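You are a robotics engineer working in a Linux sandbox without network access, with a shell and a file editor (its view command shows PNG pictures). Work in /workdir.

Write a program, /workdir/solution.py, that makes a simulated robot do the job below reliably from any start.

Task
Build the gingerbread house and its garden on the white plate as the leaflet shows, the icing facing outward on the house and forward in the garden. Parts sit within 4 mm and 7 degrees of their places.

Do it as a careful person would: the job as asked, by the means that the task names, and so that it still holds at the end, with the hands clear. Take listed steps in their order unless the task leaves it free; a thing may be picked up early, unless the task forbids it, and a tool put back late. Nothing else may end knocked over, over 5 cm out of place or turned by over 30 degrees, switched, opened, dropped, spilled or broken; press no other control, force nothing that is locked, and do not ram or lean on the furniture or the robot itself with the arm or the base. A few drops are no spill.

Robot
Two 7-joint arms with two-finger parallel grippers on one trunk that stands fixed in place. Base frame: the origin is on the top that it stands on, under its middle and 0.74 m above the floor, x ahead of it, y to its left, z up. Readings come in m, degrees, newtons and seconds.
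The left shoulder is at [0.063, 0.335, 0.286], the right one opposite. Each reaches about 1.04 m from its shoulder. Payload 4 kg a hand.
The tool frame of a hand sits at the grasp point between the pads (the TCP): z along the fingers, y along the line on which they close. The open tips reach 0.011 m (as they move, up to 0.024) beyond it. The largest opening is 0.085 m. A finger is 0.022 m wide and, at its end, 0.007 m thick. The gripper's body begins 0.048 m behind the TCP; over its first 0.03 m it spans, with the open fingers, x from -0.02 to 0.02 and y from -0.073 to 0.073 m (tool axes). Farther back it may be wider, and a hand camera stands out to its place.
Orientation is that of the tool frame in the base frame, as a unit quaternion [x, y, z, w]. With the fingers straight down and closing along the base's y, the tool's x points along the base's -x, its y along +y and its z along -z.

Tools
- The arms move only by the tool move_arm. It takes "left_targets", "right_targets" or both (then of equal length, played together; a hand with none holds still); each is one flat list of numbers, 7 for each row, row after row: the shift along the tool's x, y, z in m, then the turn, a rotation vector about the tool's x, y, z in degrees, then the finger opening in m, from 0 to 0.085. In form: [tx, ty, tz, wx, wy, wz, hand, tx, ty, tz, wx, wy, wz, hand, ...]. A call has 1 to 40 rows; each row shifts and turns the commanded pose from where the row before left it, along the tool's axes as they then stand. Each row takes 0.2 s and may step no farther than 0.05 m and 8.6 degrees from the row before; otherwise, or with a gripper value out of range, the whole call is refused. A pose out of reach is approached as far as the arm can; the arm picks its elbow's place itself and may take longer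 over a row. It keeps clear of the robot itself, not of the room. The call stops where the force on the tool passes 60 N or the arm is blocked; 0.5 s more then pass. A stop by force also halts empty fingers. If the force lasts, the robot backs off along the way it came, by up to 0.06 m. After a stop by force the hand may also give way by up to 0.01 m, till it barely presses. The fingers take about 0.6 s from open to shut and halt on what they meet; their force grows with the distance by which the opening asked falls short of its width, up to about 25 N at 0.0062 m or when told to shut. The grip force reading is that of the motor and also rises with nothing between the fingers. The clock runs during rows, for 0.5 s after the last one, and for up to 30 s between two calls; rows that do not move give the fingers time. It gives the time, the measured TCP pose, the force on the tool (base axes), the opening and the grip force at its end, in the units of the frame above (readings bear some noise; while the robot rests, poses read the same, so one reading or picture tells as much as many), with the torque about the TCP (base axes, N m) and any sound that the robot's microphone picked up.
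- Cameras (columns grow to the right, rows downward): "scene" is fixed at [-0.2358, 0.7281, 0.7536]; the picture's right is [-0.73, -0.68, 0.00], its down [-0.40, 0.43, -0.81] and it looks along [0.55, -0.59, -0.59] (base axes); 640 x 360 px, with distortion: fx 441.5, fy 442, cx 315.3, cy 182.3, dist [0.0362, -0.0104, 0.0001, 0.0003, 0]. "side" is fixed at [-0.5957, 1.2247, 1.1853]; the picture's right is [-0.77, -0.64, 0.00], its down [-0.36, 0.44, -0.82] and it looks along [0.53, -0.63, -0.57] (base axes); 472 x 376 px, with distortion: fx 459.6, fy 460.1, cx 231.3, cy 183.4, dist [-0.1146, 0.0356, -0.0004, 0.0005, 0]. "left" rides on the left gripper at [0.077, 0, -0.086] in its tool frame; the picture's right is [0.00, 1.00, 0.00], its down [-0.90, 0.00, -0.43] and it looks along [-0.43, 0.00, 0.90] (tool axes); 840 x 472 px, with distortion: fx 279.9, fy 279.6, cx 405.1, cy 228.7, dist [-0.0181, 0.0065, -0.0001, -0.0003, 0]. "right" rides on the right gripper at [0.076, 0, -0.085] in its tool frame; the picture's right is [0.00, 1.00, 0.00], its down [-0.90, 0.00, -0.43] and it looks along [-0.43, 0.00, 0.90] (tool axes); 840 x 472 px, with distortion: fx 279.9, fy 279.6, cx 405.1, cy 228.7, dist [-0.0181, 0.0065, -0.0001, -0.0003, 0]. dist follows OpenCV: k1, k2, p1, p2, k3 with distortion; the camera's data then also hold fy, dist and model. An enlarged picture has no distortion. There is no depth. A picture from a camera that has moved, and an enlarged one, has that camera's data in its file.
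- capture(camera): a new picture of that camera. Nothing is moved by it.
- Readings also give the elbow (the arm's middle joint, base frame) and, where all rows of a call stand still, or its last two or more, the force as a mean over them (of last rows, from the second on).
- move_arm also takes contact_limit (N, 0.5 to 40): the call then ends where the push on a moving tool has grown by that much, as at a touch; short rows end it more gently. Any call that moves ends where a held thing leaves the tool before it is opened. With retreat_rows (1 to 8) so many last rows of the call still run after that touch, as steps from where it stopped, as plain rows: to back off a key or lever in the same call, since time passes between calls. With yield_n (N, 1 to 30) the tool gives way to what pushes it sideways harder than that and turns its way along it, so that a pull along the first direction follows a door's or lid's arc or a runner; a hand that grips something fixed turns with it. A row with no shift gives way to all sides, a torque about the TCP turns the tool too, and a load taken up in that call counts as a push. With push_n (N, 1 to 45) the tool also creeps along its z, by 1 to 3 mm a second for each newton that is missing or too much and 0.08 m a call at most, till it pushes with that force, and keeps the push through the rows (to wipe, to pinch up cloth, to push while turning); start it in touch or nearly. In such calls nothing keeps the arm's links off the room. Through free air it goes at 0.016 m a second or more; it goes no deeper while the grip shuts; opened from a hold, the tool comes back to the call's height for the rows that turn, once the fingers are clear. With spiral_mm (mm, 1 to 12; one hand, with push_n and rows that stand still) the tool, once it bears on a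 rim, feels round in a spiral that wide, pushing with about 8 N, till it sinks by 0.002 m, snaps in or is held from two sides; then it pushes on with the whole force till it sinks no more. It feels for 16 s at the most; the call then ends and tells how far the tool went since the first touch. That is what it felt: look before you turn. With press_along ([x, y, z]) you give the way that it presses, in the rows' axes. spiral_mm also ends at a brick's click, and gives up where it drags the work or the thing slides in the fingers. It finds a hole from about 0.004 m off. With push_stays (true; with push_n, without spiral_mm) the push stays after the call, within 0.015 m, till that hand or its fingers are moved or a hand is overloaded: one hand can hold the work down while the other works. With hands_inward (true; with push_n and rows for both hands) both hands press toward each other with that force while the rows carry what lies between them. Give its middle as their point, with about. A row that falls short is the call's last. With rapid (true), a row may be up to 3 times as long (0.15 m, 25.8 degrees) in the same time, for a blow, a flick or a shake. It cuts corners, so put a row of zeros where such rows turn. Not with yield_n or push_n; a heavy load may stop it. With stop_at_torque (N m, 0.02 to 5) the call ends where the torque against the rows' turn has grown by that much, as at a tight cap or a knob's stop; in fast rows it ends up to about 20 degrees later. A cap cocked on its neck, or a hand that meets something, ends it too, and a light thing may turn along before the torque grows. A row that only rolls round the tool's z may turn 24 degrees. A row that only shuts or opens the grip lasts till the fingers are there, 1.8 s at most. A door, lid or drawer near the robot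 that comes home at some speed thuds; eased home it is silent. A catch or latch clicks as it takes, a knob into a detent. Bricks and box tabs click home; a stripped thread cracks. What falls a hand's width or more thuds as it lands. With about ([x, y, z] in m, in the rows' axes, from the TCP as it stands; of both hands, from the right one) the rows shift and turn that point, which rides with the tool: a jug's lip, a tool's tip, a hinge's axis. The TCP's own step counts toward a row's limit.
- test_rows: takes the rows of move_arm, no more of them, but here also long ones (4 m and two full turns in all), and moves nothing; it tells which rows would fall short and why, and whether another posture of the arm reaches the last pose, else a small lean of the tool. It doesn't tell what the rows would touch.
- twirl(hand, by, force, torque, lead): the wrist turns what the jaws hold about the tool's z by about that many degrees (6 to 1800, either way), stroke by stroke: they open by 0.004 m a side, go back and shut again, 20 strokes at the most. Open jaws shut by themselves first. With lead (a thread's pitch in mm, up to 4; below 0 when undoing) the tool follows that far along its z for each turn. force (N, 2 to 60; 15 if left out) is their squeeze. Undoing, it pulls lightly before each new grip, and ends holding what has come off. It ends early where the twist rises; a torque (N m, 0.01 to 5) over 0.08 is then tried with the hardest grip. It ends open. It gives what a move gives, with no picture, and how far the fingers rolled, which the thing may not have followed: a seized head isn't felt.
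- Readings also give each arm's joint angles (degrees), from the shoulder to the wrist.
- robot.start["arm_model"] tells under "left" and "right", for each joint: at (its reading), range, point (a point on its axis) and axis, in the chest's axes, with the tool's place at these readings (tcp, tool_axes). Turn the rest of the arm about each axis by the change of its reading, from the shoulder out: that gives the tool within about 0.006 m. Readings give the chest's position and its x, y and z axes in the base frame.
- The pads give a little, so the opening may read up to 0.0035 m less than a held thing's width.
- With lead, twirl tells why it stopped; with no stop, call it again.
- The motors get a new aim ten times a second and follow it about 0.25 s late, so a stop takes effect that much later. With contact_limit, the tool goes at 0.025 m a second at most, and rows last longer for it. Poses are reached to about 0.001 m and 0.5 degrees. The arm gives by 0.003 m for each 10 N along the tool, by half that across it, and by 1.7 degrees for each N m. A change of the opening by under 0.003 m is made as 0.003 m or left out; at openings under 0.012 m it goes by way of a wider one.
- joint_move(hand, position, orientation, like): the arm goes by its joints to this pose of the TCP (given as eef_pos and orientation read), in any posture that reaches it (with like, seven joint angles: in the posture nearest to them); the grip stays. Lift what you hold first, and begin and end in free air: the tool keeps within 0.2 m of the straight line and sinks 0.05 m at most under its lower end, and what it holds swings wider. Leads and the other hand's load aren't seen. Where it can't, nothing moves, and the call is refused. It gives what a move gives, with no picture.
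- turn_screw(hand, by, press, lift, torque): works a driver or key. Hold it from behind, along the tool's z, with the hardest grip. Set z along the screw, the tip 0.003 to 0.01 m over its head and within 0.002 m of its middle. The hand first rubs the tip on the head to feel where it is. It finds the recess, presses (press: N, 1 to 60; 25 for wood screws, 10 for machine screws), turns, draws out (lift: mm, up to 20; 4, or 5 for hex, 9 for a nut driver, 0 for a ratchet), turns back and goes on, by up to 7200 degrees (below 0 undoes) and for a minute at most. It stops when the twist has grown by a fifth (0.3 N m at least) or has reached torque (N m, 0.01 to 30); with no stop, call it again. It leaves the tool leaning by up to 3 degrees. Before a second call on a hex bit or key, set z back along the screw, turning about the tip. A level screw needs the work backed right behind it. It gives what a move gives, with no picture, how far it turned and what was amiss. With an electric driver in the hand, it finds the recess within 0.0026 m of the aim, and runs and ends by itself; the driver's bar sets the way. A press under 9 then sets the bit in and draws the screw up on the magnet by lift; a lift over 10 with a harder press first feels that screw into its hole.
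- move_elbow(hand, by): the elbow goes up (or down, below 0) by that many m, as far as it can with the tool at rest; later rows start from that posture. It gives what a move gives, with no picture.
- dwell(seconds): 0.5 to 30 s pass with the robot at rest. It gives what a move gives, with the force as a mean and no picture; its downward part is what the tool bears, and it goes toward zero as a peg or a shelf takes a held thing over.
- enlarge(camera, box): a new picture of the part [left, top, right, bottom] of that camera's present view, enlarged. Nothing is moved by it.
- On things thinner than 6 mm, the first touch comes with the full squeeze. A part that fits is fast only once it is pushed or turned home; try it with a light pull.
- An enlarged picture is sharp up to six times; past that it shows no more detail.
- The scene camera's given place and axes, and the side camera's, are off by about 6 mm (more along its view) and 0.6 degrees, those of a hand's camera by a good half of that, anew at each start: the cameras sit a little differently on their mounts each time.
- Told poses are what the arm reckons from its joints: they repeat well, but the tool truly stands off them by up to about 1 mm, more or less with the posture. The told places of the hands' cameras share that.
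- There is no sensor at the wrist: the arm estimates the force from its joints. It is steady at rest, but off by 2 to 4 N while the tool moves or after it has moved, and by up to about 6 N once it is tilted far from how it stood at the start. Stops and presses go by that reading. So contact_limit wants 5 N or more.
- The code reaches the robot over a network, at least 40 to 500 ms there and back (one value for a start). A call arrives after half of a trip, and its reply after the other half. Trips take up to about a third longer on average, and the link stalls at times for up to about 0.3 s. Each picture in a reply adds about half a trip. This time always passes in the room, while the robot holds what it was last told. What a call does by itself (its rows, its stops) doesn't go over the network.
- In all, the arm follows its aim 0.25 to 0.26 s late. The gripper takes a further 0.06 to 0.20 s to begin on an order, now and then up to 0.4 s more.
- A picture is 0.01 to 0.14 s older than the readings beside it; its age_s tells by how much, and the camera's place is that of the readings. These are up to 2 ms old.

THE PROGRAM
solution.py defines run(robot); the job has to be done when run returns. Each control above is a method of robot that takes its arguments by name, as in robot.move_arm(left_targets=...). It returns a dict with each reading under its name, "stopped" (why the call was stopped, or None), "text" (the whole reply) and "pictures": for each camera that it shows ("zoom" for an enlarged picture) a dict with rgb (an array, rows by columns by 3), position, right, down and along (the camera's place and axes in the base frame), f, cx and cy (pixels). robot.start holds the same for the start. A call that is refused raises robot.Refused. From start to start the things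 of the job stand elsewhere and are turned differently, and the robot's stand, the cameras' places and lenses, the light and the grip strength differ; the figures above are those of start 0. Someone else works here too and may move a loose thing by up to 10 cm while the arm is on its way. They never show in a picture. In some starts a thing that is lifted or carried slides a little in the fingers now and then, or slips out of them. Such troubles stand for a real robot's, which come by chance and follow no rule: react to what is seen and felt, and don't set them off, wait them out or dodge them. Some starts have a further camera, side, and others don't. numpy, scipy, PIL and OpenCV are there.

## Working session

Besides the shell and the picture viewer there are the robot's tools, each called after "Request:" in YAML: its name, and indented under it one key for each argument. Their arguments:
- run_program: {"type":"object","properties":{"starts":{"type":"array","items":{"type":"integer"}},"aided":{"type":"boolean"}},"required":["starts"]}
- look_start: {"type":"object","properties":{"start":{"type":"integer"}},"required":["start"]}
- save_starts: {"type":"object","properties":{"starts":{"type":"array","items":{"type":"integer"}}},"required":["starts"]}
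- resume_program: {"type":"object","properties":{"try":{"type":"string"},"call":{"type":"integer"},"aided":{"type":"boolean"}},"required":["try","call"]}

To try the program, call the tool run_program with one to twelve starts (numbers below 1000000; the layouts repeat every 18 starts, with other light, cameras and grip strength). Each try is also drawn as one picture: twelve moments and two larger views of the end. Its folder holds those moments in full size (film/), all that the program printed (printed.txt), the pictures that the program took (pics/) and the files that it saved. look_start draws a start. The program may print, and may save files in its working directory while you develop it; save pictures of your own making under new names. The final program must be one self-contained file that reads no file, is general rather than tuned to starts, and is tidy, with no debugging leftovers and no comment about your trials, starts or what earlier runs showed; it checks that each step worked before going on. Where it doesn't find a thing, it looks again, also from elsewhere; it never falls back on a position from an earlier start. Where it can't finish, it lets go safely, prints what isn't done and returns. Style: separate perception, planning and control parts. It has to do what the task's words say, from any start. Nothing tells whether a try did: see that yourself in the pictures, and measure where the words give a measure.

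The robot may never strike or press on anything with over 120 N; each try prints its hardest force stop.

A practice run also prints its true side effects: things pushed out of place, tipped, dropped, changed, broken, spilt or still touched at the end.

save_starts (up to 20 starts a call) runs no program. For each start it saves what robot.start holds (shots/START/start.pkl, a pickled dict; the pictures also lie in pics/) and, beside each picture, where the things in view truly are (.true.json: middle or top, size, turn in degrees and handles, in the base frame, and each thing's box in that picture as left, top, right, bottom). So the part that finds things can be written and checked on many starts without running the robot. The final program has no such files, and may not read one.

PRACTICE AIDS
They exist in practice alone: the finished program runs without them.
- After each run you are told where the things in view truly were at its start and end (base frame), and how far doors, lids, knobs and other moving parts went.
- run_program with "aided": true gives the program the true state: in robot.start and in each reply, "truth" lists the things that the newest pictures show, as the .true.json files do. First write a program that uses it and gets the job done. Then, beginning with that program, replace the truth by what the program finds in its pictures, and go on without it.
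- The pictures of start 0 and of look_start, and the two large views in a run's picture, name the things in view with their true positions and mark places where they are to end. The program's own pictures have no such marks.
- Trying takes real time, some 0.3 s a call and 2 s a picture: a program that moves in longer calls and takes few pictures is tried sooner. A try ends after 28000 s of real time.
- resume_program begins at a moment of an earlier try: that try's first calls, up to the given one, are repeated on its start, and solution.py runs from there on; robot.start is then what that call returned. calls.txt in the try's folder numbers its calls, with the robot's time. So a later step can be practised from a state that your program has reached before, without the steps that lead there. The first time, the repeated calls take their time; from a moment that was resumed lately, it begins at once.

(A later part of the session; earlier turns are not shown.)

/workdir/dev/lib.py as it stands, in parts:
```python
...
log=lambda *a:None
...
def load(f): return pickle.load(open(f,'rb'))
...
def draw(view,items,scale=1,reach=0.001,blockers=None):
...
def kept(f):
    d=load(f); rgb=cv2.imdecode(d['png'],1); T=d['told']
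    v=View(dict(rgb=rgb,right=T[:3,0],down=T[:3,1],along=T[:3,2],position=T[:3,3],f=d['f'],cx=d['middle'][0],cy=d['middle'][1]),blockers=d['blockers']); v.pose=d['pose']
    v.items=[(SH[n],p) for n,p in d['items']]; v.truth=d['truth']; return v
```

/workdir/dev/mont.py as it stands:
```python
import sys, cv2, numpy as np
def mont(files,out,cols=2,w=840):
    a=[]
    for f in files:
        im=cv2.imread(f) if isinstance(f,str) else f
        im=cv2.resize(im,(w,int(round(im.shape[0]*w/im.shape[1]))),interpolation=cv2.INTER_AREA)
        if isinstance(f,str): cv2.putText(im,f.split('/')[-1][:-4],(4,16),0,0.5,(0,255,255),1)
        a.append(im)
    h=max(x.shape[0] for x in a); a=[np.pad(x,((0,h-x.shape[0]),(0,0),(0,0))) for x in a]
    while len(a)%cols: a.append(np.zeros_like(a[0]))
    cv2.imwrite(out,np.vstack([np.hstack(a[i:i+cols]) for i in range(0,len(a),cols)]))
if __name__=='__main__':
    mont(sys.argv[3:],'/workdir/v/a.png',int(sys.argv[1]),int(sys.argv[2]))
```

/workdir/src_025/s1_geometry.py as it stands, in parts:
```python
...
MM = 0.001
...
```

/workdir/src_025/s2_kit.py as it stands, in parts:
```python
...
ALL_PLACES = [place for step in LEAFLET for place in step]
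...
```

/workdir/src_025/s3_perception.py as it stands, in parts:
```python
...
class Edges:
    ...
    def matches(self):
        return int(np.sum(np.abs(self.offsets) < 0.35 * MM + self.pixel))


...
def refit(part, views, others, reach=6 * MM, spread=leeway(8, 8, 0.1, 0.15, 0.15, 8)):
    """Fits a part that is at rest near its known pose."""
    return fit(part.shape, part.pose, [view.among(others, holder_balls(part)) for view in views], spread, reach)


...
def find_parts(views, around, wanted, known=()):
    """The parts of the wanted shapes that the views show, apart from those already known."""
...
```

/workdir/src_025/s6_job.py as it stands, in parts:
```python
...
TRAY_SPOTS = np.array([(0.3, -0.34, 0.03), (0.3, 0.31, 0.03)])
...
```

```bash
cd /workdir && cat src/s5_control.py src/s2_kit.py
```

```text
# ==================================================================================================
# Control
# ==================================================================================================

TOUCH = 6.0
FIRM_GRIP, WEAK_GRIP = 2.9, 1.4
GIVE_PER_NEWTON = 0.35 * MM


class Trouble(Exception):
    """A step did not work out."""


class Arm:
    """One arm with its gripper and camera.

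    Its aim is the pose that it should have. The pose that the robot is commanded differs from that
    by the error which the arm has shown lately. Its way back leads from the work to free air.
    """

    def __init__(self, robot, side):
        self.robot, self.side = robot, side
        self.kinematics = Kinematics(robot.start, side)
        self.note(robot.start)
        self.start_from(self.pose)
        self.opening, self.held, self.way_back = WIDE_OPEN, None, []
        self.lens = View(robot.start["pictures"][side])
        self.mount, self.correction = inverse(self.pose) @ self.lens.told, np.eye(4)

    def note(self, reply):
        position, orientation, joints, force, self.gap, self.squeeze = (
            reply[f"{self.side}_{name}"]
            for name in ("eef_pos", "orientation", "joint angles", "ft_force", "finger_gap", "gripper_force"))
        self.pose = make_pose(Rotation.from_quat(orientation).as_matrix(), position)
        self.joints, self.force, self.stopped = np.radians(joints), np.array(force), reply["stopped"]
        noted(self, reply)  #DBG

    def start_from(self, pose):
        self.aim, self.command, self.errors = pose, pose, [np.zeros(6)]

    # ---- Where it is ----

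    @property
    def camera(self):
        return self.mount @ self.correction

    @property
    def eye(self):
        return transform(self.pose, self.camera[:3, 3])

    @property
    def carried(self):
        """The held part as it stands in the base frame."""
        return Part(self.held.shape, self.pose @ self.held.pose)

    def in_tool(self):
        return join_balls([hand_balls(self.opening), self.held.balls if self.held else NO_BALLS])

    def balls(self, postures=None):
        """The whole arm with what it holds, as it stands or in all of some postures."""
        postures = self.joints[None] if postures is None else postures
        return join_balls([*self.kinematics.body(postures, self.in_tool()), self.kinematics.column])

    def hand(self, back=1.0):
        """The hand as it stands, from the tips to so far behind the tool's origin."""
        balls = hand_balls(self.gap)
        return move_balls(self.pose, balls[balls[:, 2] > -back])

    # ---- Looking ----

    def look(self, target, radius, blockers=NO_BALLS):
        """An enlarged view of all that lies within a radius of the target."""
        local = transform(inverse(self.pose @ self.camera), target)
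        size = np.array(self.lens.rgb.shape[1::-1])
        scale = self.lens.f / max(local[2], 0.05)
        half = size * np.clip(scale * radius / size[1], 1 / 12, 0.499)
        middle = np.clip(scale * local[:2] + self.lens.middle, half, size - half)
        box = np.round(np.r_[middle - half, middle + half]).astype(int).tolist()
        picture = self.robot.enlarge(camera=self.side, box=box)["pictures"]["zoom"]
        return View(picture, self.correction, join_balls([self.hand(80 * MM), blockers]))

    # ---- Moving ----

    def follow(self, route):
        """Moves through the postures of a route, by the joints; false if the robot finds no way to one of them."""
        for first, last in zip(route, route[1:]):
            count = int(np.ceil(np.degrees(np.abs(last - first)[:6].max()) / 50 + 1e-3))
            for joints in np.linspace(first, last, count + 1)[1:]:
                pose = self.kinematics.forward(joints[None])[0][0]
                try:
                    self.note(self.robot.joint_move(
                        hand=self.side, position=pose[:3, 3].tolist(), like=np.degrees(joints).tolist(),
                        orientation=Rotation.from_matrix(pose[:3, :3]).as_quat().tolist()))
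                except self.robot.Refused:
                    return False
                self.start_from(pose)
                self.check()
                if self.stopped:
                    raise Trouble(f"the {self.side} arm was stopped on its way")
        return True

    def move(self, goal, pace=25 * MM, **options):
        """Moves the tool in a straight line, by so much a row; false if something stopped it."""
        whole = step_of(inverse(self.command) @ goal @ nudge(-np.median(self.errors[-7:], axis=0)))
        count = min(int(max(length(whole[:3]) / pace, np.degrees(length(whole[3:])) / 5)) + 1, 40)
        rows, command = [], self.command
        for share in np.arange(1, count + 1) / count:
            step = step_of(inverse(command) @ self.command @ nudge(share * whole))
            along, about = np.round(step[:3], 4), np.round(np.degrees(step[3:]), 1)
            command = command @ nudge(np.r_[along, np.radians(about)])
            rows.append([*along, *about, self.opening])
        self.play(rows, **options)
        self.aim, self.command = goal, command
        self.errors.append(step_of(inverse(command) @ self.pose))
        self.check()
        return not self.stopped

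    def advance(self, goal, pace=25 * MM, **options):
        """Moves toward the work and remembers the way back."""
        self.way_back.append(self.aim)
        return self.move(goal, pace, **options)

    def withdraw(self):
        """Goes back the way it came, and up to free air."""
        while self.way_back:
            self.move(self.way_back.pop(), 8 * MM)
        above = aloft(self.aim, self.in_tool())
        if above[2, 3] > self.aim[2, 3] + MM:
            self.move(above, 15 * MM)

    def play(self, rows, **options):
        self.note(self.robot.move_arm(**{f"{self.side}_targets": np.ravel(rows).tolist()}, **options))

    def check(self):
        """Takes note of a stop, of a pose that was not reached and of a load that is lost."""
        if not self.stopped and length((self.pose - self.command)[:3, 3]) > 10 * MM:
            self.stopped = "fell short"
        if self.stopped:
            self.start_from(self.pose)
        if self.held and "left the tool" in str(self.stopped):
            self.note_loss()

    def note_loss(self):
        name = self.held.shape.name
        self.release()
        raise Trouble(f"the {name} slipped out of the fingers")

    # ---- Gripping ----

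    def set_opening(self, *openings):
        self.opening = openings[-1]
        self.play([[0, 0, 0, 0, 0, 0, opening] for opening in openings for _ in range(2)])
        self.check()

    def grip(self, grip):
        """Shuts the fingers by stages; true if they hold.

        The parts are brittle, so the opening asked stays within a millimetre of the narrowest that has been read.
        The jaws stop a little differently each time, so they shut anew until they press about as hard as they can.
        """
        narrowest, touches, misses = grip.width + 2.2 * MM, 0, 0
        for _ in range(24):
            asked = max(min(grip.width, narrowest) - (0.6 + 0.1 * (misses // 2)) * MM, narrowest - 0.9 * MM)
            self.set_opening(asked + 5 * MM, asked)
            log('   grip %.1f -> %.1f %.1f N' % (asked / MM, self.gap / MM, self.squeeze))  #DBG
            touched = self.squeeze > WEAK_GRIP / 2
            misses = 0 if self.gap < narrowest else misses + (not touched)
            narrowest = min(narrowest, self.gap)
            if narrowest < grip.least:
                break
            square = asked < grip.width - 0.35 * MM or touches > 4
            if square and self.squeeze >= max(FIRM_GRIP - 0.3 * touches, WEAK_GRIP):
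                return True
            touches += touched
        self.set_opening(grip.width + OPEN_BY)
        return False

    def release(self):
        self.held = None
        self.set_opening(self.gap + OPEN_BY)


# ==================================================================================================
# The kit: its shapes and the leaflet's plan
# ==================================================================================================

THICKNESS = 6.9 * MM
SKIN = THICKNESS / 2
TRAY_FLOOR = 5.0 * MM
HOLDER_HEIGHT = 12.0 * MM
PLATE_TOP = 16.0 * MM
SLOT_DEPTH = 11.5 * MM
BALL_RADIUS = 11.7 * MM
BALL_HEIGHT = 61.5 * MM
KNOB_HEIGHT = 16.0 * MM
CANDY_RADIUS = 5.5 * MM
CANDY_RESTS = 15.5 * MM


def mirrored(right_half):
    """A counter-clockwise outline from its right half, given in millimetres from the bottom up."""
    left_half = [(-x, z) for x, z in reversed(right_half) if x > 0]
    return np.array(list(right_half) + left_half) * MM


def arc(x, z, radius, first, last):
    return [(x + radius * np.cos(a), z + radius * np.sin(a)) for a in np.radians(span(first, last, 15))]


def disc(radius):
    return np.array(arc(0, 0, radius, 0, 360)[:-1]) * MM


def rectangle(width, height):
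    return mirrored([(width / 2, -height / 2), (width / 2, height / 2)])


def walk(outline, pitch):
    """Points along an outline that keep off its corners, with their outward normals."""
    points, normals = [], []
    for first, last in zip(outline, np.roll(outline, -1, axis=0)):
        count = max(1, int(np.linalg.norm(last - first) / pitch))
        points += [first + (last - first) * (i + 0.5) / count for i in range(count)]
        normals += [unit(np.array([last[1] - first[1], first[0] - last[0]]))] * count
    return np.array(points), np.array(normals)


def sight_normals(points, tangents, outward, eye):
    """Normals of the planes through the eye and an edge, pointing to the edge's outer side."""
    normals = unit(np.cross(tangents, points - eye))
    return normals * np.sign(dot(normals, outward))[:, None]


class Prism:
    """An outline in the x-z plane of its frame, extruded evenly along y."""
    CELL = 0.25 * MM

    def __init__(self, outline, depth, colour, frame=np.eye(4)):
        self.half, self.colour, self.frame = depth / 2, colour, frame
        self.corners = np.insert(outline, 1, 0.0, axis=1)
        self.sides = unit(np.roll(self.corners, -1, axis=0) - self.corners)
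        self.rim, self.rim_normals = (np.insert(a, 1, 0.0, axis=1) for a in walk(outline, 2 * MM))
        self.origin = outline.min(0) - 2 * self.CELL
        cells = (outline - self.origin) / self.CELL
        mask = np.zeros(np.ceil(cells.max(0)[::-1]).astype(int) + 3, np.uint8)
        cv2.fillPoly(mask, [np.round(cells * 16).astype(np.int32)], 1, shift=4)
        self.inset = cv2.distanceTransform(mask, cv2.DIST_L2, 3) * self.CELL

    def contains(self, points, margin=0.0):
        local = transform(inverse(self.frame), points)
        cell = np.round((local[..., ::2] - self.origin) / self.CELL).astype(int)
        cell = np.clip(cell, 0, np.array(self.inset.shape[::-1]) - 1)
        return (self.inset[cell[..., 1], cell[..., 0]] > margin) & (np.abs(local[..., 1]) < self.half)

    def face(self, margin, pitch=3 * MM):
        """Points of the middle plane that keep a margin from the outline."""
        low, high = self.corners.min(0), self.corners.max(0)
        points = transform(self.frame, grid(span(low[0], high[0], pitch), [0.0], span(low[2], high[2], pitch)))
        return points[self.contains(points, margin)]

    def balls(self):
        radius = self.inset.max()
        if radius < self.half:
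            ends = self.half - radius
            return as_balls(transform(self.frame, grid([0.0], span(-ends, ends, 3 * MM), [0.0])), radius)
        border = transform(self.frame, (self.rim - self.half * self.rim_normals)[::2])
        return as_balls(np.vstack([self.face(self.half + MM, 4.5 * MM), border]), self.half)

    def contour(self, eye):
        """Points of the edges between a seen and an unseen face, with their sight normals."""
        eye, y_axis = transform(inverse(self.frame), eye), np.array([0.0, 1.0, 0.0])
        points, tangents, outward = [], [], []
        side_seen = dot(eye - self.rim, self.rim_normals) > 0
        for sign in (-1, 1):
            face_seen = sign * eye[1] > self.half
            normals = self.rim_normals[side_seen != face_seen]
            points.append(self.rim[side_seen != face_seen] + sign * self.half * y_axis)
            tangents.append(np.cross(normals, y_axis))
            outward.append(normals if face_seen else np.tile(sign * y_axis, (len(normals), 1)))
        seen = dot(eye - self.corners, np.cross(y_axis, self.sides)) > 0
        before = np.roll(self.sides, 1, axis=0)
        convex = np.cross(before, self.sides)[:, 1] < 0
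        across = span(MM - self.half, self.half - MM, 1.6 * MM)[:, None] * y_axis
        for i in np.flatnonzero(convex & (seen != np.roll(seen, 1))):
            points.append(self.corners[i] + across)
            tangents.append(np.tile(y_axis, (len(across), 1)))
            outward.append(np.tile(before[i] - self.sides[i], (len(across), 1)))
        points = np.vstack(points)
        normals = sight_normals(points, np.vstack(tangents), np.vstack(outward), eye)
        return transform(self.frame, points), normals @ self.frame[:3, :3].T


class Ball:
    def __init__(self, centre, radius, colour):
        self.centre, self.radius, self.colour = np.array(centre), radius, colour

    def contains(self, points):
        return np.linalg.norm(points - self.centre, axis=-1) < self.radius

    def balls(self):
        return as_balls(self.centre, self.radius)

    def contour(self, eye):
        sine = self.radius / np.linalg.norm(eye - self.centre)
        axes = np.linalg.svd((eye - self.centre)[None])[2][1:]
        around = np.array(arc(0, 0, 1, 0, 360)[:-1] + arc(0, 0, 1, 7.5, 352.5)) @ axes
        normals = sine * unit(eye - self.centre) + np.sqrt(1 - sine ** 2) * around
        return self.centre + self.radius * normals, normals


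class Shape:
    """A part in its own frame: x along it, z up from its foot, the icing toward -y."""

    def __init__(self, name, *solids, foot=0.0, studs=NO_BALLS):
        self.name, self.solids, self.foot = name, solids, foot
        self.balls = join_balls([studs] + [solid.balls() for solid in solids])
        self.centre = (self.balls[:, :3].min(0) + self.balls[:, :3].max(0)) * [0, 0.5, 0.5]

    def contains(self, points):
        return np.any([solid.contains(points) for solid in self.solids], axis=0)

    def contours(self, eye):
        """For each colour, the points of the silhouette and their sight normals."""
        reach = np.geomspace(0.7, 90, 22) * MM
        for solid in self.solids:
            points, normals = solid.contour(eye)
            beside = points + 0.7 * MM * normals
            rays = beside[:, None] + np.r_[-reach, reach][:, None] * unit(eye - beside)[:, None]
            free = ~self.contains(rays).any(1)
            yield solid.colour, points[free], normals[free]


class Plate:
    """The building plate: its origin is the middle of its top, and its front is toward -y."""
    name = "plate"
    HALF, WHITE_SIDE = np.array([125.0, 100.0]) * MM, 11.1 * MM
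    SLOTS = [(0, 74.5, 100.7, 7.3), (0, -18.5, 100.7, 7.3), (-46.5, 28, 7.6, 69), (46.5, 28, 7.6, 69),
             (-96, 50, 21, 7.6), (96, 50, 21, 7.6), (-73, -78, 57, 7.6), (73, -78, 57, 7.6), (0, -78, 31, 7.6)]
    HOLES = [(-98, -20), (98, -20)]

    def __init__(self):
        cuts = [rectangle(w, h) + np.array([x, y]) * MM for x, y, w, h in self.SLOTS]
        cuts += [disc(3.25)[::2] + np.array(hole) * MM for hole in self.HOLES]
        points, normals = walk(mirrored([self.HALF * [1, -1] / MM, self.HALF / MM]), 3 * MM)
        straight = (self.HALF - np.abs(points)).max(1) > 22 * MM
        edges = [(points[straight], normals[straight])] + [walk(cut[::-1], 2 * MM) for cut in cuts]
        self.rim, self.rim_normals = (np.insert(np.vstack(a), 2, 0.0, axis=1) for a in zip(*edges))
        self.outer, self.centre = np.arange(len(self.rim)) < straight.sum(), np.zeros(3)

    def contours(self, eye):
        """The edges of the white top. Where a white side is seen, its upper and its lower edge take turns."""
        facing, odd = self.outer * dot(unit(eye - self.rim), self.rim_normals), np.arange(len(self.rim)) % 2 > 0
        for colour, depth, chosen in (("white", 0.0, facing < 0.02), ("top to side", 0.0, (facing > 0.12) & odd),
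                                      ("side to base", self.WHITE_SIDE, (facing > 0.12) & ~odd)):
            points, outward = self.rim[chosen] - depth * UP, self.rim_normals[chosen]
            yield colour, points, sight_normals(points, np.cross(outward, UP), outward, eye)


def biscuit(name, right_half):
    return Shape(name, Prism(mirrored(right_half), THICKNESS, "biscuit"), foot=right_half[0][0] * MM)


def lollipop(colour):
    stick = Prism(disc(2.75), 52 * MM, "stick", shift(z=26 * MM) @ turn("x", 90))
    return Shape(colour + " lollipop", Ball((0, 0, BALL_HEIGHT), BALL_RADIUS, colour), stick)


GABLE_OUTLINE = [(50, 0), (50, 66), (35, 81), (40.3, 86.3), (40.8, 89.7), (33.7, 96.8), (30.3, 96.3), (25, 91),
                 (0, 116)]
PLATE = Plate()
WINDOW_GABLE = biscuit("window gable", GABLE_OUTLINE)
DOOR_GABLE = biscuit("door gable", GABLE_OUTLINE)
WALL = biscuit("side wall", [(34, 0), (34, 11.5), (42, 11.5), (42, 64)])
TREE = biscuit("tree", [(10, 0), (10, 22), (24, 22), (11, 40), (19, 40), (7, 57), (13.5, 57), (0, 76)])
MAN = biscuit("gingerbread man", [(15, 0), (15, 13), (14.7, 17), (9, 33), (9, 37), *arc(17, 43, 6, -90, 90),
                                  (9, 49), (9, 51), (6.2, 51), *arc(0, 59.5, 10.5, -45, 75), (0, 70)])
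FENCE = biscuit("fence", [(28, 0), (28, 11.5), (36, 11.5), (36, 34.5), (28.8, 41), (21.6, 34.5), (14.4, 41),
                          (7.2, 34.5), (0, 41)])
ROOF = Shape("roof", Prism(rectangle(128, 82), THICKNESS, "biscuit"),
             Prism(disc(8.5), KNOB_HEIGHT, "red", shift(y=-SKIN - KNOB_HEIGHT / 2)),
             studs=as_balls([(-25 * MM, -SKIN - MM, 0), (25 * MM, -SKIN - MM, 0)], 3.5 * MM))
CANDY = Shape("candy stick", Prism(disc(CANDY_RADIUS / MM), 110 * MM, "striped", turn("z", 90)))
RED_LOLLIPOP, YELLOW_LOLLIPOP = lollipop("red"), lollipop("yellow")
UPRIGHT_BISCUITS = (WINDOW_GABLE, DOOR_GABLE, WALL, TREE, MAN, FENCE)
LOLLIPOPS = (RED_LOLLIPOP, YELLOW_LOLLIPOP)


@dataclass(eq=False)
class Place:
    """Where a part belongs in the plate's frame, the way out of there and how deep it engages.

    A part comes down a little aside of its place where it has to pass close to a neighbour. It is lined up
    where it hangs clear of the rim by enough to be seen well, and it is let go a short drop above its place.
    """
    shape: Shape
    pose: np.ndarray
    way_out: np.ndarray
    depth: float
    aside: tuple = (0.0, 0.0, 0.0)
    clear: float = 3 * MM
    drop: float = 0.6 * MM

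    def holds(self, pose):
        """Whether a part with this pose in the plate's frame is seated. A lollipop leans a little in its hole."""
        off = inverse(self.pose) @ pose
        along, across, upright = np.diag(off)[:3]
        if self.shape in LOLLIPOPS:
            return length(off[:3, 3]) < 3.2 * MM and upright > np.cos(np.radians(8))
        cosine = {CANDY: abs(along), ROOF: min(abs(along), across)}.get(self.shape, min(along, across, upright))
        moved = length(transform(off, self.shape.centre) - self.shape.centre)
        return moved < 3.2 * MM and cosine > np.cos(np.radians(5))


def slot(shape, x, y, yaw=0, aside=(0, 0)):
    pose = shift(x * MM, y * MM, -SLOT_DEPTH) @ turn("z", yaw)
    return Place(shape, pose, UP, SLOT_DEPTH, (aside[0] * MM, aside[1] * MM, 0.0))


def roof_side(yaw):
    frame = shift(y=28 * MM, z=-SLOT_DEPTH) @ turn("z", yaw)
    pose = frame @ shift(y=-30 * MM, z=86 * MM) @ turn("x", -45) @ shift(y=-SKIN)
    return Place(ROOF, pose, -pose[:3, 1], 10.3 * MM, drop=MM)


RIDGE = Place(CANDY, shift(y=28 * MM, z=121.8 * MM - SLOT_DEPTH) @ turn("z", 90), UP, 8 * MM,
              clear=14 * MM, drop=2.2 * MM)
LEAFLET = [
    [slot(WINDOW_GABLE, 0, 74.5, 180)],
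    [slot(WALL, -46.5, 28, -90, (0, -8)), slot(WALL, 46.5, 28, 90, (0, -8))],
    [slot(DOOR_GABLE, 0, -18.5, 0, (0, -6))],
    [roof_side(-90), roof_side(90)],
    [RIDGE],
    [slot(TREE, -96, 50, 0, (-5, 0)), slot(TREE, 96, 50, 0, (5, 0))],
    [slot(YELLOW_LOLLIPOP, 98, -20), slot(RED_LOLLIPOP, -98, -20)],
    [slot(FENCE, -73, -78), slot(FENCE, 73, -78), slot(MAN, 0, -78)],
]
ALL_PLACES = [place for step in LEAFLET for place in step]
BEARING_PLACES = ALL_PLACES[:ALL_PLACES.index(RIDGE)]


@dataclass(eq=False)
class Part:
    """A part that has been seen: its pose, whether its kind and facing are sure, and the way to lift it."""
    shape: Shape
    pose: np.ndarray
    sure: bool = True
    way_out: np.ndarray = field(default_factory=UP.copy)

    @property
    def centre(self):
        return transform(self.pose, self.shape.centre)

    @property
    def balls(self):
        return move_balls(self.pose, self.shape.balls)

    @property
    def lies(self):
        return self.shape not in (ROOF, CANDY) and self.pose[2, 2] < 0.7
```

```bash
cd /workdir && cat dev/surtest.py dev/lib.py dev/ed.py; ls; ls runs 2>/dev/null | tail -5
```

```text
import os,sys,re
os.environ['OMP_NUM_THREADS']=os.environ['OPENBLAS_NUM_THREADS']='1'
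exec(open('lib.py').read()); cv2.setNumThreads(1)
for run in (sorted(glob.glob('../runs/024_*'))+sorted(glob.glob('../runs/018_*')))[int(sys.argv[1])::2]:
    files=[];groups=[];old=[]
    for l in open(run+'/log.txt'):
        if '] ==' in l: break
        m=re.search(r'> (k\d+_view)',l)
        if m: files.append(run+'/'+m.group(1)+'.pkl')
        if '] cal' in l or 'closer' in l: files=[]
        m=re.search(r'found (.*?) \[(.*?)\] (\S+) q (\S+)',l)
        if m:
            if len(files)==3 and not any(files==g for g in groups): groups.append(files)
            files=[]; old.append((m.group(1),np.array(m.group(2).split(),float),float(m.group(4))))
    parts=[];t0=time.time()
    for g,spot in zip(groups,TRAY_SPOTS):
        parts+=find_parts([kept(f) for f in g],spot,list(dict.fromkeys(p.shape for p in ALL_PLACES)),parts)
    msg=[]
    for p in parts:
        n,c,q=min(old,key=lambda o:np.linalg.norm(o[1]-p.centre/MM)); d=np.linalg.norm(c-p.centre/MM)
        if d>0.8 or n[-5:]!=p.shape.name[-5:]: msg.append('%s d %.1f z %.1f q %.2f/%.2f'%(p.shape.name,d,p.centre[2]/MM,p.quality,q))
    print(run[-12:],len(groups),len(parts),len(old),'%.0fs'%(time.time()-t0),msg,flush=True)
import glob, pickle, sys, time, os
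log=lambda *a:None
_D={}
step6=lambda T:step_of(T)*[1e3,1e3,1e3,57.3,57.3,57.3]
_d=os.path.dirname(os.path.abspath(__file__))+'/../src/'
for _f in sorted(glob.glob(_d+'s[0-9]*.py')): exec(compile(open(_f).read(),_f,'exec'))
np.set_printoptions(suppress=True,precision=2,linewidth=170)
def load(f): return pickle.load(open(f,'rb'))
DATA=sorted(glob.glob('/workdir/runs/01[12]_*'))
def truth(d,name): return [t for t in load(d+'/overw.pkl')['truth'] if t['name']==name]
def draw(view,items,scale=1,reach=0.001,blockers=None):
    im=cv2.resize(view.rgb.astype(np.uint8)[...,::-1],None,fx=scale,fy=scale,interpolation=cv2.INTER_CUBIC).copy()
    px=lambda P:np.round(((view.project(P)+.5)*scale-.5)*16).astype(int)
    for shape,pose in items:
        for c,p,n in shape.contours(transform(inverse(pose),view.eye)):
            if len(p):
                for u in px(transform(pose,p)): cv2.circle(im,tuple(int(v) for v in np.clip(u,-1e6,1e6)),12,(255,0,255),-1,cv2.LINE_AA,4)
        e=trace(view,shape,pose,reach)
        for u in px(e.points+e.offsets[:,None]*e.normals): cv2.circle(im,tuple(int(v) for v in u),12,(255,255,0),-1,cv2.LINE_AA,4)
    return im
sys.path.insert(0,'/workdir/dev')
from mont import mont
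def yaw_of(T): return np.degrees(np.arctan2(T[1,0],T[0,0]))
SH={p.shape.name:p.shape for p in ALL_PLACES}
def kept(f):
    d=load(f); rgb=cv2.imdecode(d['png'],1); T=d['told']
    v=View(dict(rgb=rgb,right=T[:3,0],down=T[:3,1],along=T[:3,2],position=T[:3,3],f=d['f'],cx=d['middle'][0],cy=d['middle'][1]),blockers=d['blockers']); v.pose=d['pose']
    v.items=[(SH[n],p) for n,p in d['items']]; v.truth=d['truth']; return v
def sub(p, pairs):
    p='/workdir/src/'+p; s=open(p).read()
    for a,b in pairs:
        assert s.count(a)==1,(p,a,s.count(a))
        s=s.replace(a,b)
    open(p,'w').write(s)
def between(p,a,b,new):
    p='/workdir/src/'+p; s=open(p).read(); i=s.index(a); j=s.index(b,i); open(p,'w').write(s[:i]+new+s[j:])
dev
pics
runs
shots
solution.py
src
src_018
src_024
src_025
src_v1
start0
v
025_start79
025_start80
025_start81
025_start82
025_start83
```

```bash
cd /workdir && grep -n "found\|again\|cal \|TROUBLE\|> k" runs/025_start82/log.txt | head -90; ls shots | tr '\n' ' '; ls shots/0 shots/0/pics; python3 -c "
import json,glob
f=glob.glob('/workdir/shots/0/pics/*scene*.true.json')[0]; d=json.load(open(f)); print(json.dumps(d)[:1500])"
```

```text
1:[  15 c7]    > k001_view
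3:[  20 c10]    > k002_view
4:[  28 c13]    > k003_view
5:[  35 c16]    > k004_view
6:[  38 c18]    > k005_view
7:[  38 c18] cal left 4 [229.4  -29.52  16.11] 91.06 0.9897404948702474 [ 0.99  0.24 -4.98 -0.11  0.13  0.1 ]
8:[  49 c23]    > k006_view
9:[  52 c25]    > k007_view
10:[  68 c28]    > k008_view
11:[  70 c30]    > k009_view
12:[  70 c30] cal right 4 [230.88 -28.71  15.54] 91.04 0.9896373056994818 [-2.59  0.76  4.85  0.27  0.26 -0.22]
13:[  74 c33]    > k010_view
14:[  77 c35]    > k011_view
15:[  85 c37]    > k012_view
17:[ 100 c42]    > k013_view
18:[ 108 c46]    > k014_view
19:[ 108 c46]    found red lollipop [ 257.19 -303.8    12.47] 122.25 q 0.72 True
20:[ 108 c46]    found fence [ 291.19 -278.87   24.37] -93.82 q 0.68 True
21:[ 108 c46]    found fence [ 205.85 -273.34   24.36] -92.6 q 0.57 True
22:[ 108 c46]    found yellow lollipop [ 209.82 -374.14   37.16] 25.56 q 0.69 True
23:[ 108 c46]    found gingerbread man [ 375.93 -454.23   38.73] -93.74 q 0.59 True
24:[ 108 c46]    found tree [ 381.59 -369.24   42.06] -94.07 q 0.52 True
25:[ 108 c46]    found candy stick [ 241.91 -458.61   10.48] 176.0 q 0.51 True
26:[ 108 c46]    found tree [ 386.14 -280.58   42.06] -93.82 q 0.55 True
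27:[ 117 c50]    > k015_view
28:[ 120 c52]    > k016_view
29:[ 123 c54]    > k017_view
30:[ 123 c54]    found roof [361.3  197.68  14.05] 0.0 q 0.97 True
31:[ 123 c54]    found side wall [249.51 332.85  37.04] -90.13 q 0.96 True
32:[ 123 c54]    found roof [217.86 197.74  14.14] -0.13 q 0.92 True
33:[ 123 c54]    found side wall [184.48 333.29  37.07] -90.05 q 0.91 True
34:[ 123 c54]    found window gable [394.29 333.18  61.89] -90.16 q 0.91 True
35:[ 123 c54]    found door gable [319.53 333.03  61.89] -90.0 q 0.83 True
37:[ 138 c59]    > k018_pick
39:[ 139 c61]    > k019_pick
51:[ 170 c77]    > k020_put
52:[ 170 c77]    > k021_put
56:[ 176 c81]    > k022_put
57:[ 176 c81]    > k023_put
61:[ 180 c86]    > k024_put
62:[ 180 c86]    > k025_put
69:[ 183 c91]    > k026_put
70:[ 183 c91]    > k027_put
77:[ 190 c97]    > k028_put
78:[ 190 c97]    > k029_put
82:[ 214 c108]    > k030_pick
84:[ 216 c110]    > k031_pick
96:[ 245 c127]    > k032_put
97:[ 245 c127]    > k033_put
101:[ 252 c131]    > k034_put
102:[ 252 c131]    > k035_put
106:[ 255 c135]    > k036_put
107:[ 255 c135]    > k037_put
114:[ 259 c140]    > k038_put
115:[ 259 c140]    > k039_put
122:[ 266 c146]    > k040_put
123:[ 266 c146]    > k041_put
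127:[ 280 c153]    > k042_pick
129:[ 282 c155]    > k043_pick
140:[ 310 c169]    > k044_put
141:[ 310 c169]    > k045_put
145:[ 315 c173]    > k046_put
146:[ 315 c173]    > k047_put
150:[ 319 c177]    > k048_put
151:[ 319 c177]    > k049_put
158:[ 323 c182]    > k050_put
159:[ 323 c182]    > k051_put
166:[ 330 c188]    > k052_put
167:[ 330 c188]    > k053_put
171:[ 349 c196]    > k054_pick
173:[ 350 c198]    > k055_pick
185:[ 382 c215]    > k056_put
186:[ 382 c215]    > k057_put
190:[ 389 c219]    > k058_put
191:[ 389 c219]    > k059_put
195:[ 393 c224]    > k060_put
196:[ 393 c224]    > k061_put
203:[ 397 c229]    > k062_put
204:[ 397 c229]    > k063_put
211:[ 403 c235]    > k064_put
212:[ 403 c235]    > k065_put
216:[ 426 c245]    > k066_pick
218:[ 429 c247]    > k067_pick
230:[ 458 c264]    > k068_put
231:[ 458 c264]    > k069_put
235:[ 463 c268]    > k070_put
236:[ 463 c268]    > k071_put
240:[ 467 c272]    > k072_put
241:[ 467 c272]    > k073_put
248:[ 471 c277]    > k074_put
0 1 10 11 12 13 14 15 16 17 2 3 4 5 6 7 8 9 shots/0:
pics
start.pkl

shots/0/pics:
000_left.json
000_left.png
000_left.true.json
000_right.json
000_right.png
000_right.true.json
000_scene.json
000_scene.png
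000_scene.true.json
000_side.json
000_side.png
000_side.true.json
{"time_s": 0.0, "things": [{"name": "building plate", "centre": [0.184, -0.012, 0.008], "size": [0.25, 0.2, 0.016], "yaw": -90.0, "tilt": 0, "foot_top_z": [0.0, 0.016], "box": [369, 190, 459, 278]}, {"name": "door gable", "centre": [0.318, 0.384, 0.063], "size": [0.1, 0.01, 0.116], "yaw": -90.0, "tilt": 0, "foot_top_z": [0.005, 0.121], "box": [219, 250, 261, 299]}, {"name": "window gable", "centre": [0.393, 0.384, 0.063], "size": [0.1, 0.01, 0.116], "yaw": -90.0, "tilt": 0, "foot_top_z": [0.005, 0.121], "box": [198, 233, 239, 280]}, {"name": "side wall biscuit", "centre": [0.249, 0.384, 0.037], "size": [0.084, 0.007, 0.064], "yaw": -90.0, "tilt": 0, "foot_top_z": [0.005, 0.069], "box": [245, 276, 280, 318]}, {"name": "side wall biscuit", "centre": [0.184, 0.384, 0.037], "size": [0.084, 0.007, 0.064], "yaw": -90.0, "tilt": 0, "foot_top_z": [0.005, 0.069], "box": [267, 293, 302, 338]}, {"name": "biscuit tree", "centre": [0.373, -0.221, 0.043], "size": [0.048, 0.01, 0.076], "yaw": -90.0, "tilt": 0, "foot_top_z": [0.005, 0.081], "box": [383, 145, 393, 166]}, {"name": "biscuit tree", "centre": [0.373, -0.306, 0.043], "size": [0.048, 0.01, 0.076], "yaw": -90.0, "tilt": 0, "foot_top_z": [0.005, 0.081], "box": [400, 134, 409, 155]}, {"name": "gingerbread man", "centre": [0.374, -0.391, 0.04], "size": [0.046, 0.01, 0.07], "yaw": -90.0, "tilt": 0, "foot_top_z": [0.005, 0.076], "box": [415, 126, 425, 145]}, {"name": "biscuit fence", "centre": [0.194, -0.227, 0.026], "size": [0.072, 0.00
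```

```bash
cd /workdir/dev && cat > perview.py <<'E'
import os,sys,re
os.environ['OMP_NUM_THREADS']=os.environ['OPENBLAS_NUM_THREADS']='1'
exec(open('lib.py').read()); cv2.setNumThreads(1)
def groups_of(run):
    files=[];groups=[]
    for l in open(run+'/log.txt'):
        if '] ==' in l: break
        m=re.search(r'> (k\d+_view)',l)
        if m: files.append(run+'/'+m.group(1)+'.pkl')
        if '] cal' in l or 'closer' in l: files=[]
        if len(files)==3 and 'cal right' in open(run+'/log.txt').read().split(os.path.basename(files[0])[:-4])[0] :
            groups.append(files); files=[]
    return groups
if __name__=='__main__':
  for run in sys.argv[1:]:
    gs=groups_of(run)
    for g,spot in zip(gs,TRAY_SPOTS):
        views=[kept(f) for f in g]
        parts=find_parts(views,spot,list(dict.fromkeys(p.shape for p in ALL_PLACES)),[])
        print(run,spot,[os.path.basename(f) for f in g])
        for p in parts:
            f=refit(p,views,[o for o in parts if o is not p],3*MM)
            print('  %-16s'%p.shape.name,p.centre/MM,'q %.2f'%f.quality,['%d/%d med|%.1f| sw %.1f'%(e.matches(),e.expected,np.median(np.abs(e.offsets))/MM if len(e.offsets) else 0,np.median(e.offsets)/MM if len(e.offsets) else 0) for e in f.traces])
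        for i,v in enumerate(views):
            cv2.imwrite('../v/pv_%d_%d.png'%(spot[1]>0,i),draw(v,[(p.shape,p.pose) for p in parts],2,0.002))
E
python3 perview.py ../runs/025_start82
```

```text
../runs/025_start82 [ 0.3  -0.34  0.03] ['k010_view.pkl', 'k011_view.pkl', 'k012_view.pkl']
  red lollipop     [ 257.19 -303.8    12.47] q 0.73 ['106/118 med|0.2| sw -0.2', '116/118 med|0.3| sw -0.3', '36/118 med|1.9| sw -0.7']
  fence            [ 291.19 -278.87   24.37] q 0.68 ['61/76 med|1.0| sw -1.0', '110/112 med|0.1| sw 0.0', '9/76 med|4.2| sw -1.5']
  fence            [ 205.85 -273.34   24.36] q 0.57 ['62/76 med|0.5| sw -0.5', '58/76 med|0.6| sw -0.6', '10/76 med|4.5| sw -3.6']
  yellow lollipop  [ 209.82 -374.14   37.16] q 0.69 ['74/84 med|0.3| sw -0.0', '84/88 med|0.3| sw 0.1', '25/92 med|2.0| sw -1.2']
  gingerbread man  [ 375.93 -454.23   38.73] q 0.60 ['18/86 med|2.8| sw -1.8', '49/73 med|1.1| sw -0.4', '74/76 med|0.2| sw -0.1']
  tree             [ 381.59 -369.24   42.06] q 0.51 ['23/99 med|3.0| sw 0.4', '35/89 med|0.8| sw -0.4', '83/86 med|0.4| sw -0.4']
  candy stick      [ 241.91 -458.61   10.48] q 0.51 ['123/162 med|0.6| sw -0.5', '37/162 med|2.1| sw -1.4', '89/162 med|1.1| sw -0.9']
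  tree             [ 386.14 -280.58   42.06] q 0.56 ['64/96 med|0.6| sw -0.6', '61/76 med|0.3| sw -0.2', '19/86 med|1.4| sw 1.0']
../runs/025_start82 [0.3  0.31 0.03] ['k013_view.pkl', 'k014_view.pkl', 'k015_view.pkl']
```

```bash
cd /workdir/dev && python3 mont.py 2 900 ../v/pv_0_0.png ../v/pv_0_1.png ../v/pv_0_2.png; sed -n 9,18p ../runs/025_start82/log.txt; sed -n 28,45p ../runs/025_start82/calls.txt | cut -c1-330
```

```text
[  52 c25]    > k007_view
[  68 c28]    > k008_view
[  70 c30]    > k009_view
[  70 c30] cal right 4 [230.88 -28.71  15.54] 91.04 0.9896373056994818 [-2.59  0.76  4.85  0.27  0.26 -0.22]
[  74 c33]    > k010_view
[  77 c35]    > k011_view
[  85 c37]    > k012_view
[  85 c37] closer look at fence
[ 100 c42]    > k013_view
[ 108 c46]    > k014_view
28 67.9 s enlarge
29 70.1 s joint_move
30 70.2 s enlarge
31 71.5 s joint_move
32 74.3 s joint_move
33 74.5 s enlarge
34 77.1 s joint_move
35 77.3 s enlarge
36 84.9 s joint_move
37 85.1 s enlarge
38 90.9 s joint_move
39 93.9 s joint_move
40 96.8 s joint_move
41 99.8 s joint_move
42 99.9 s enlarge
43 102.7 s joint_move
44 105.2 s joint_move
45 107.9 s joint_move
```

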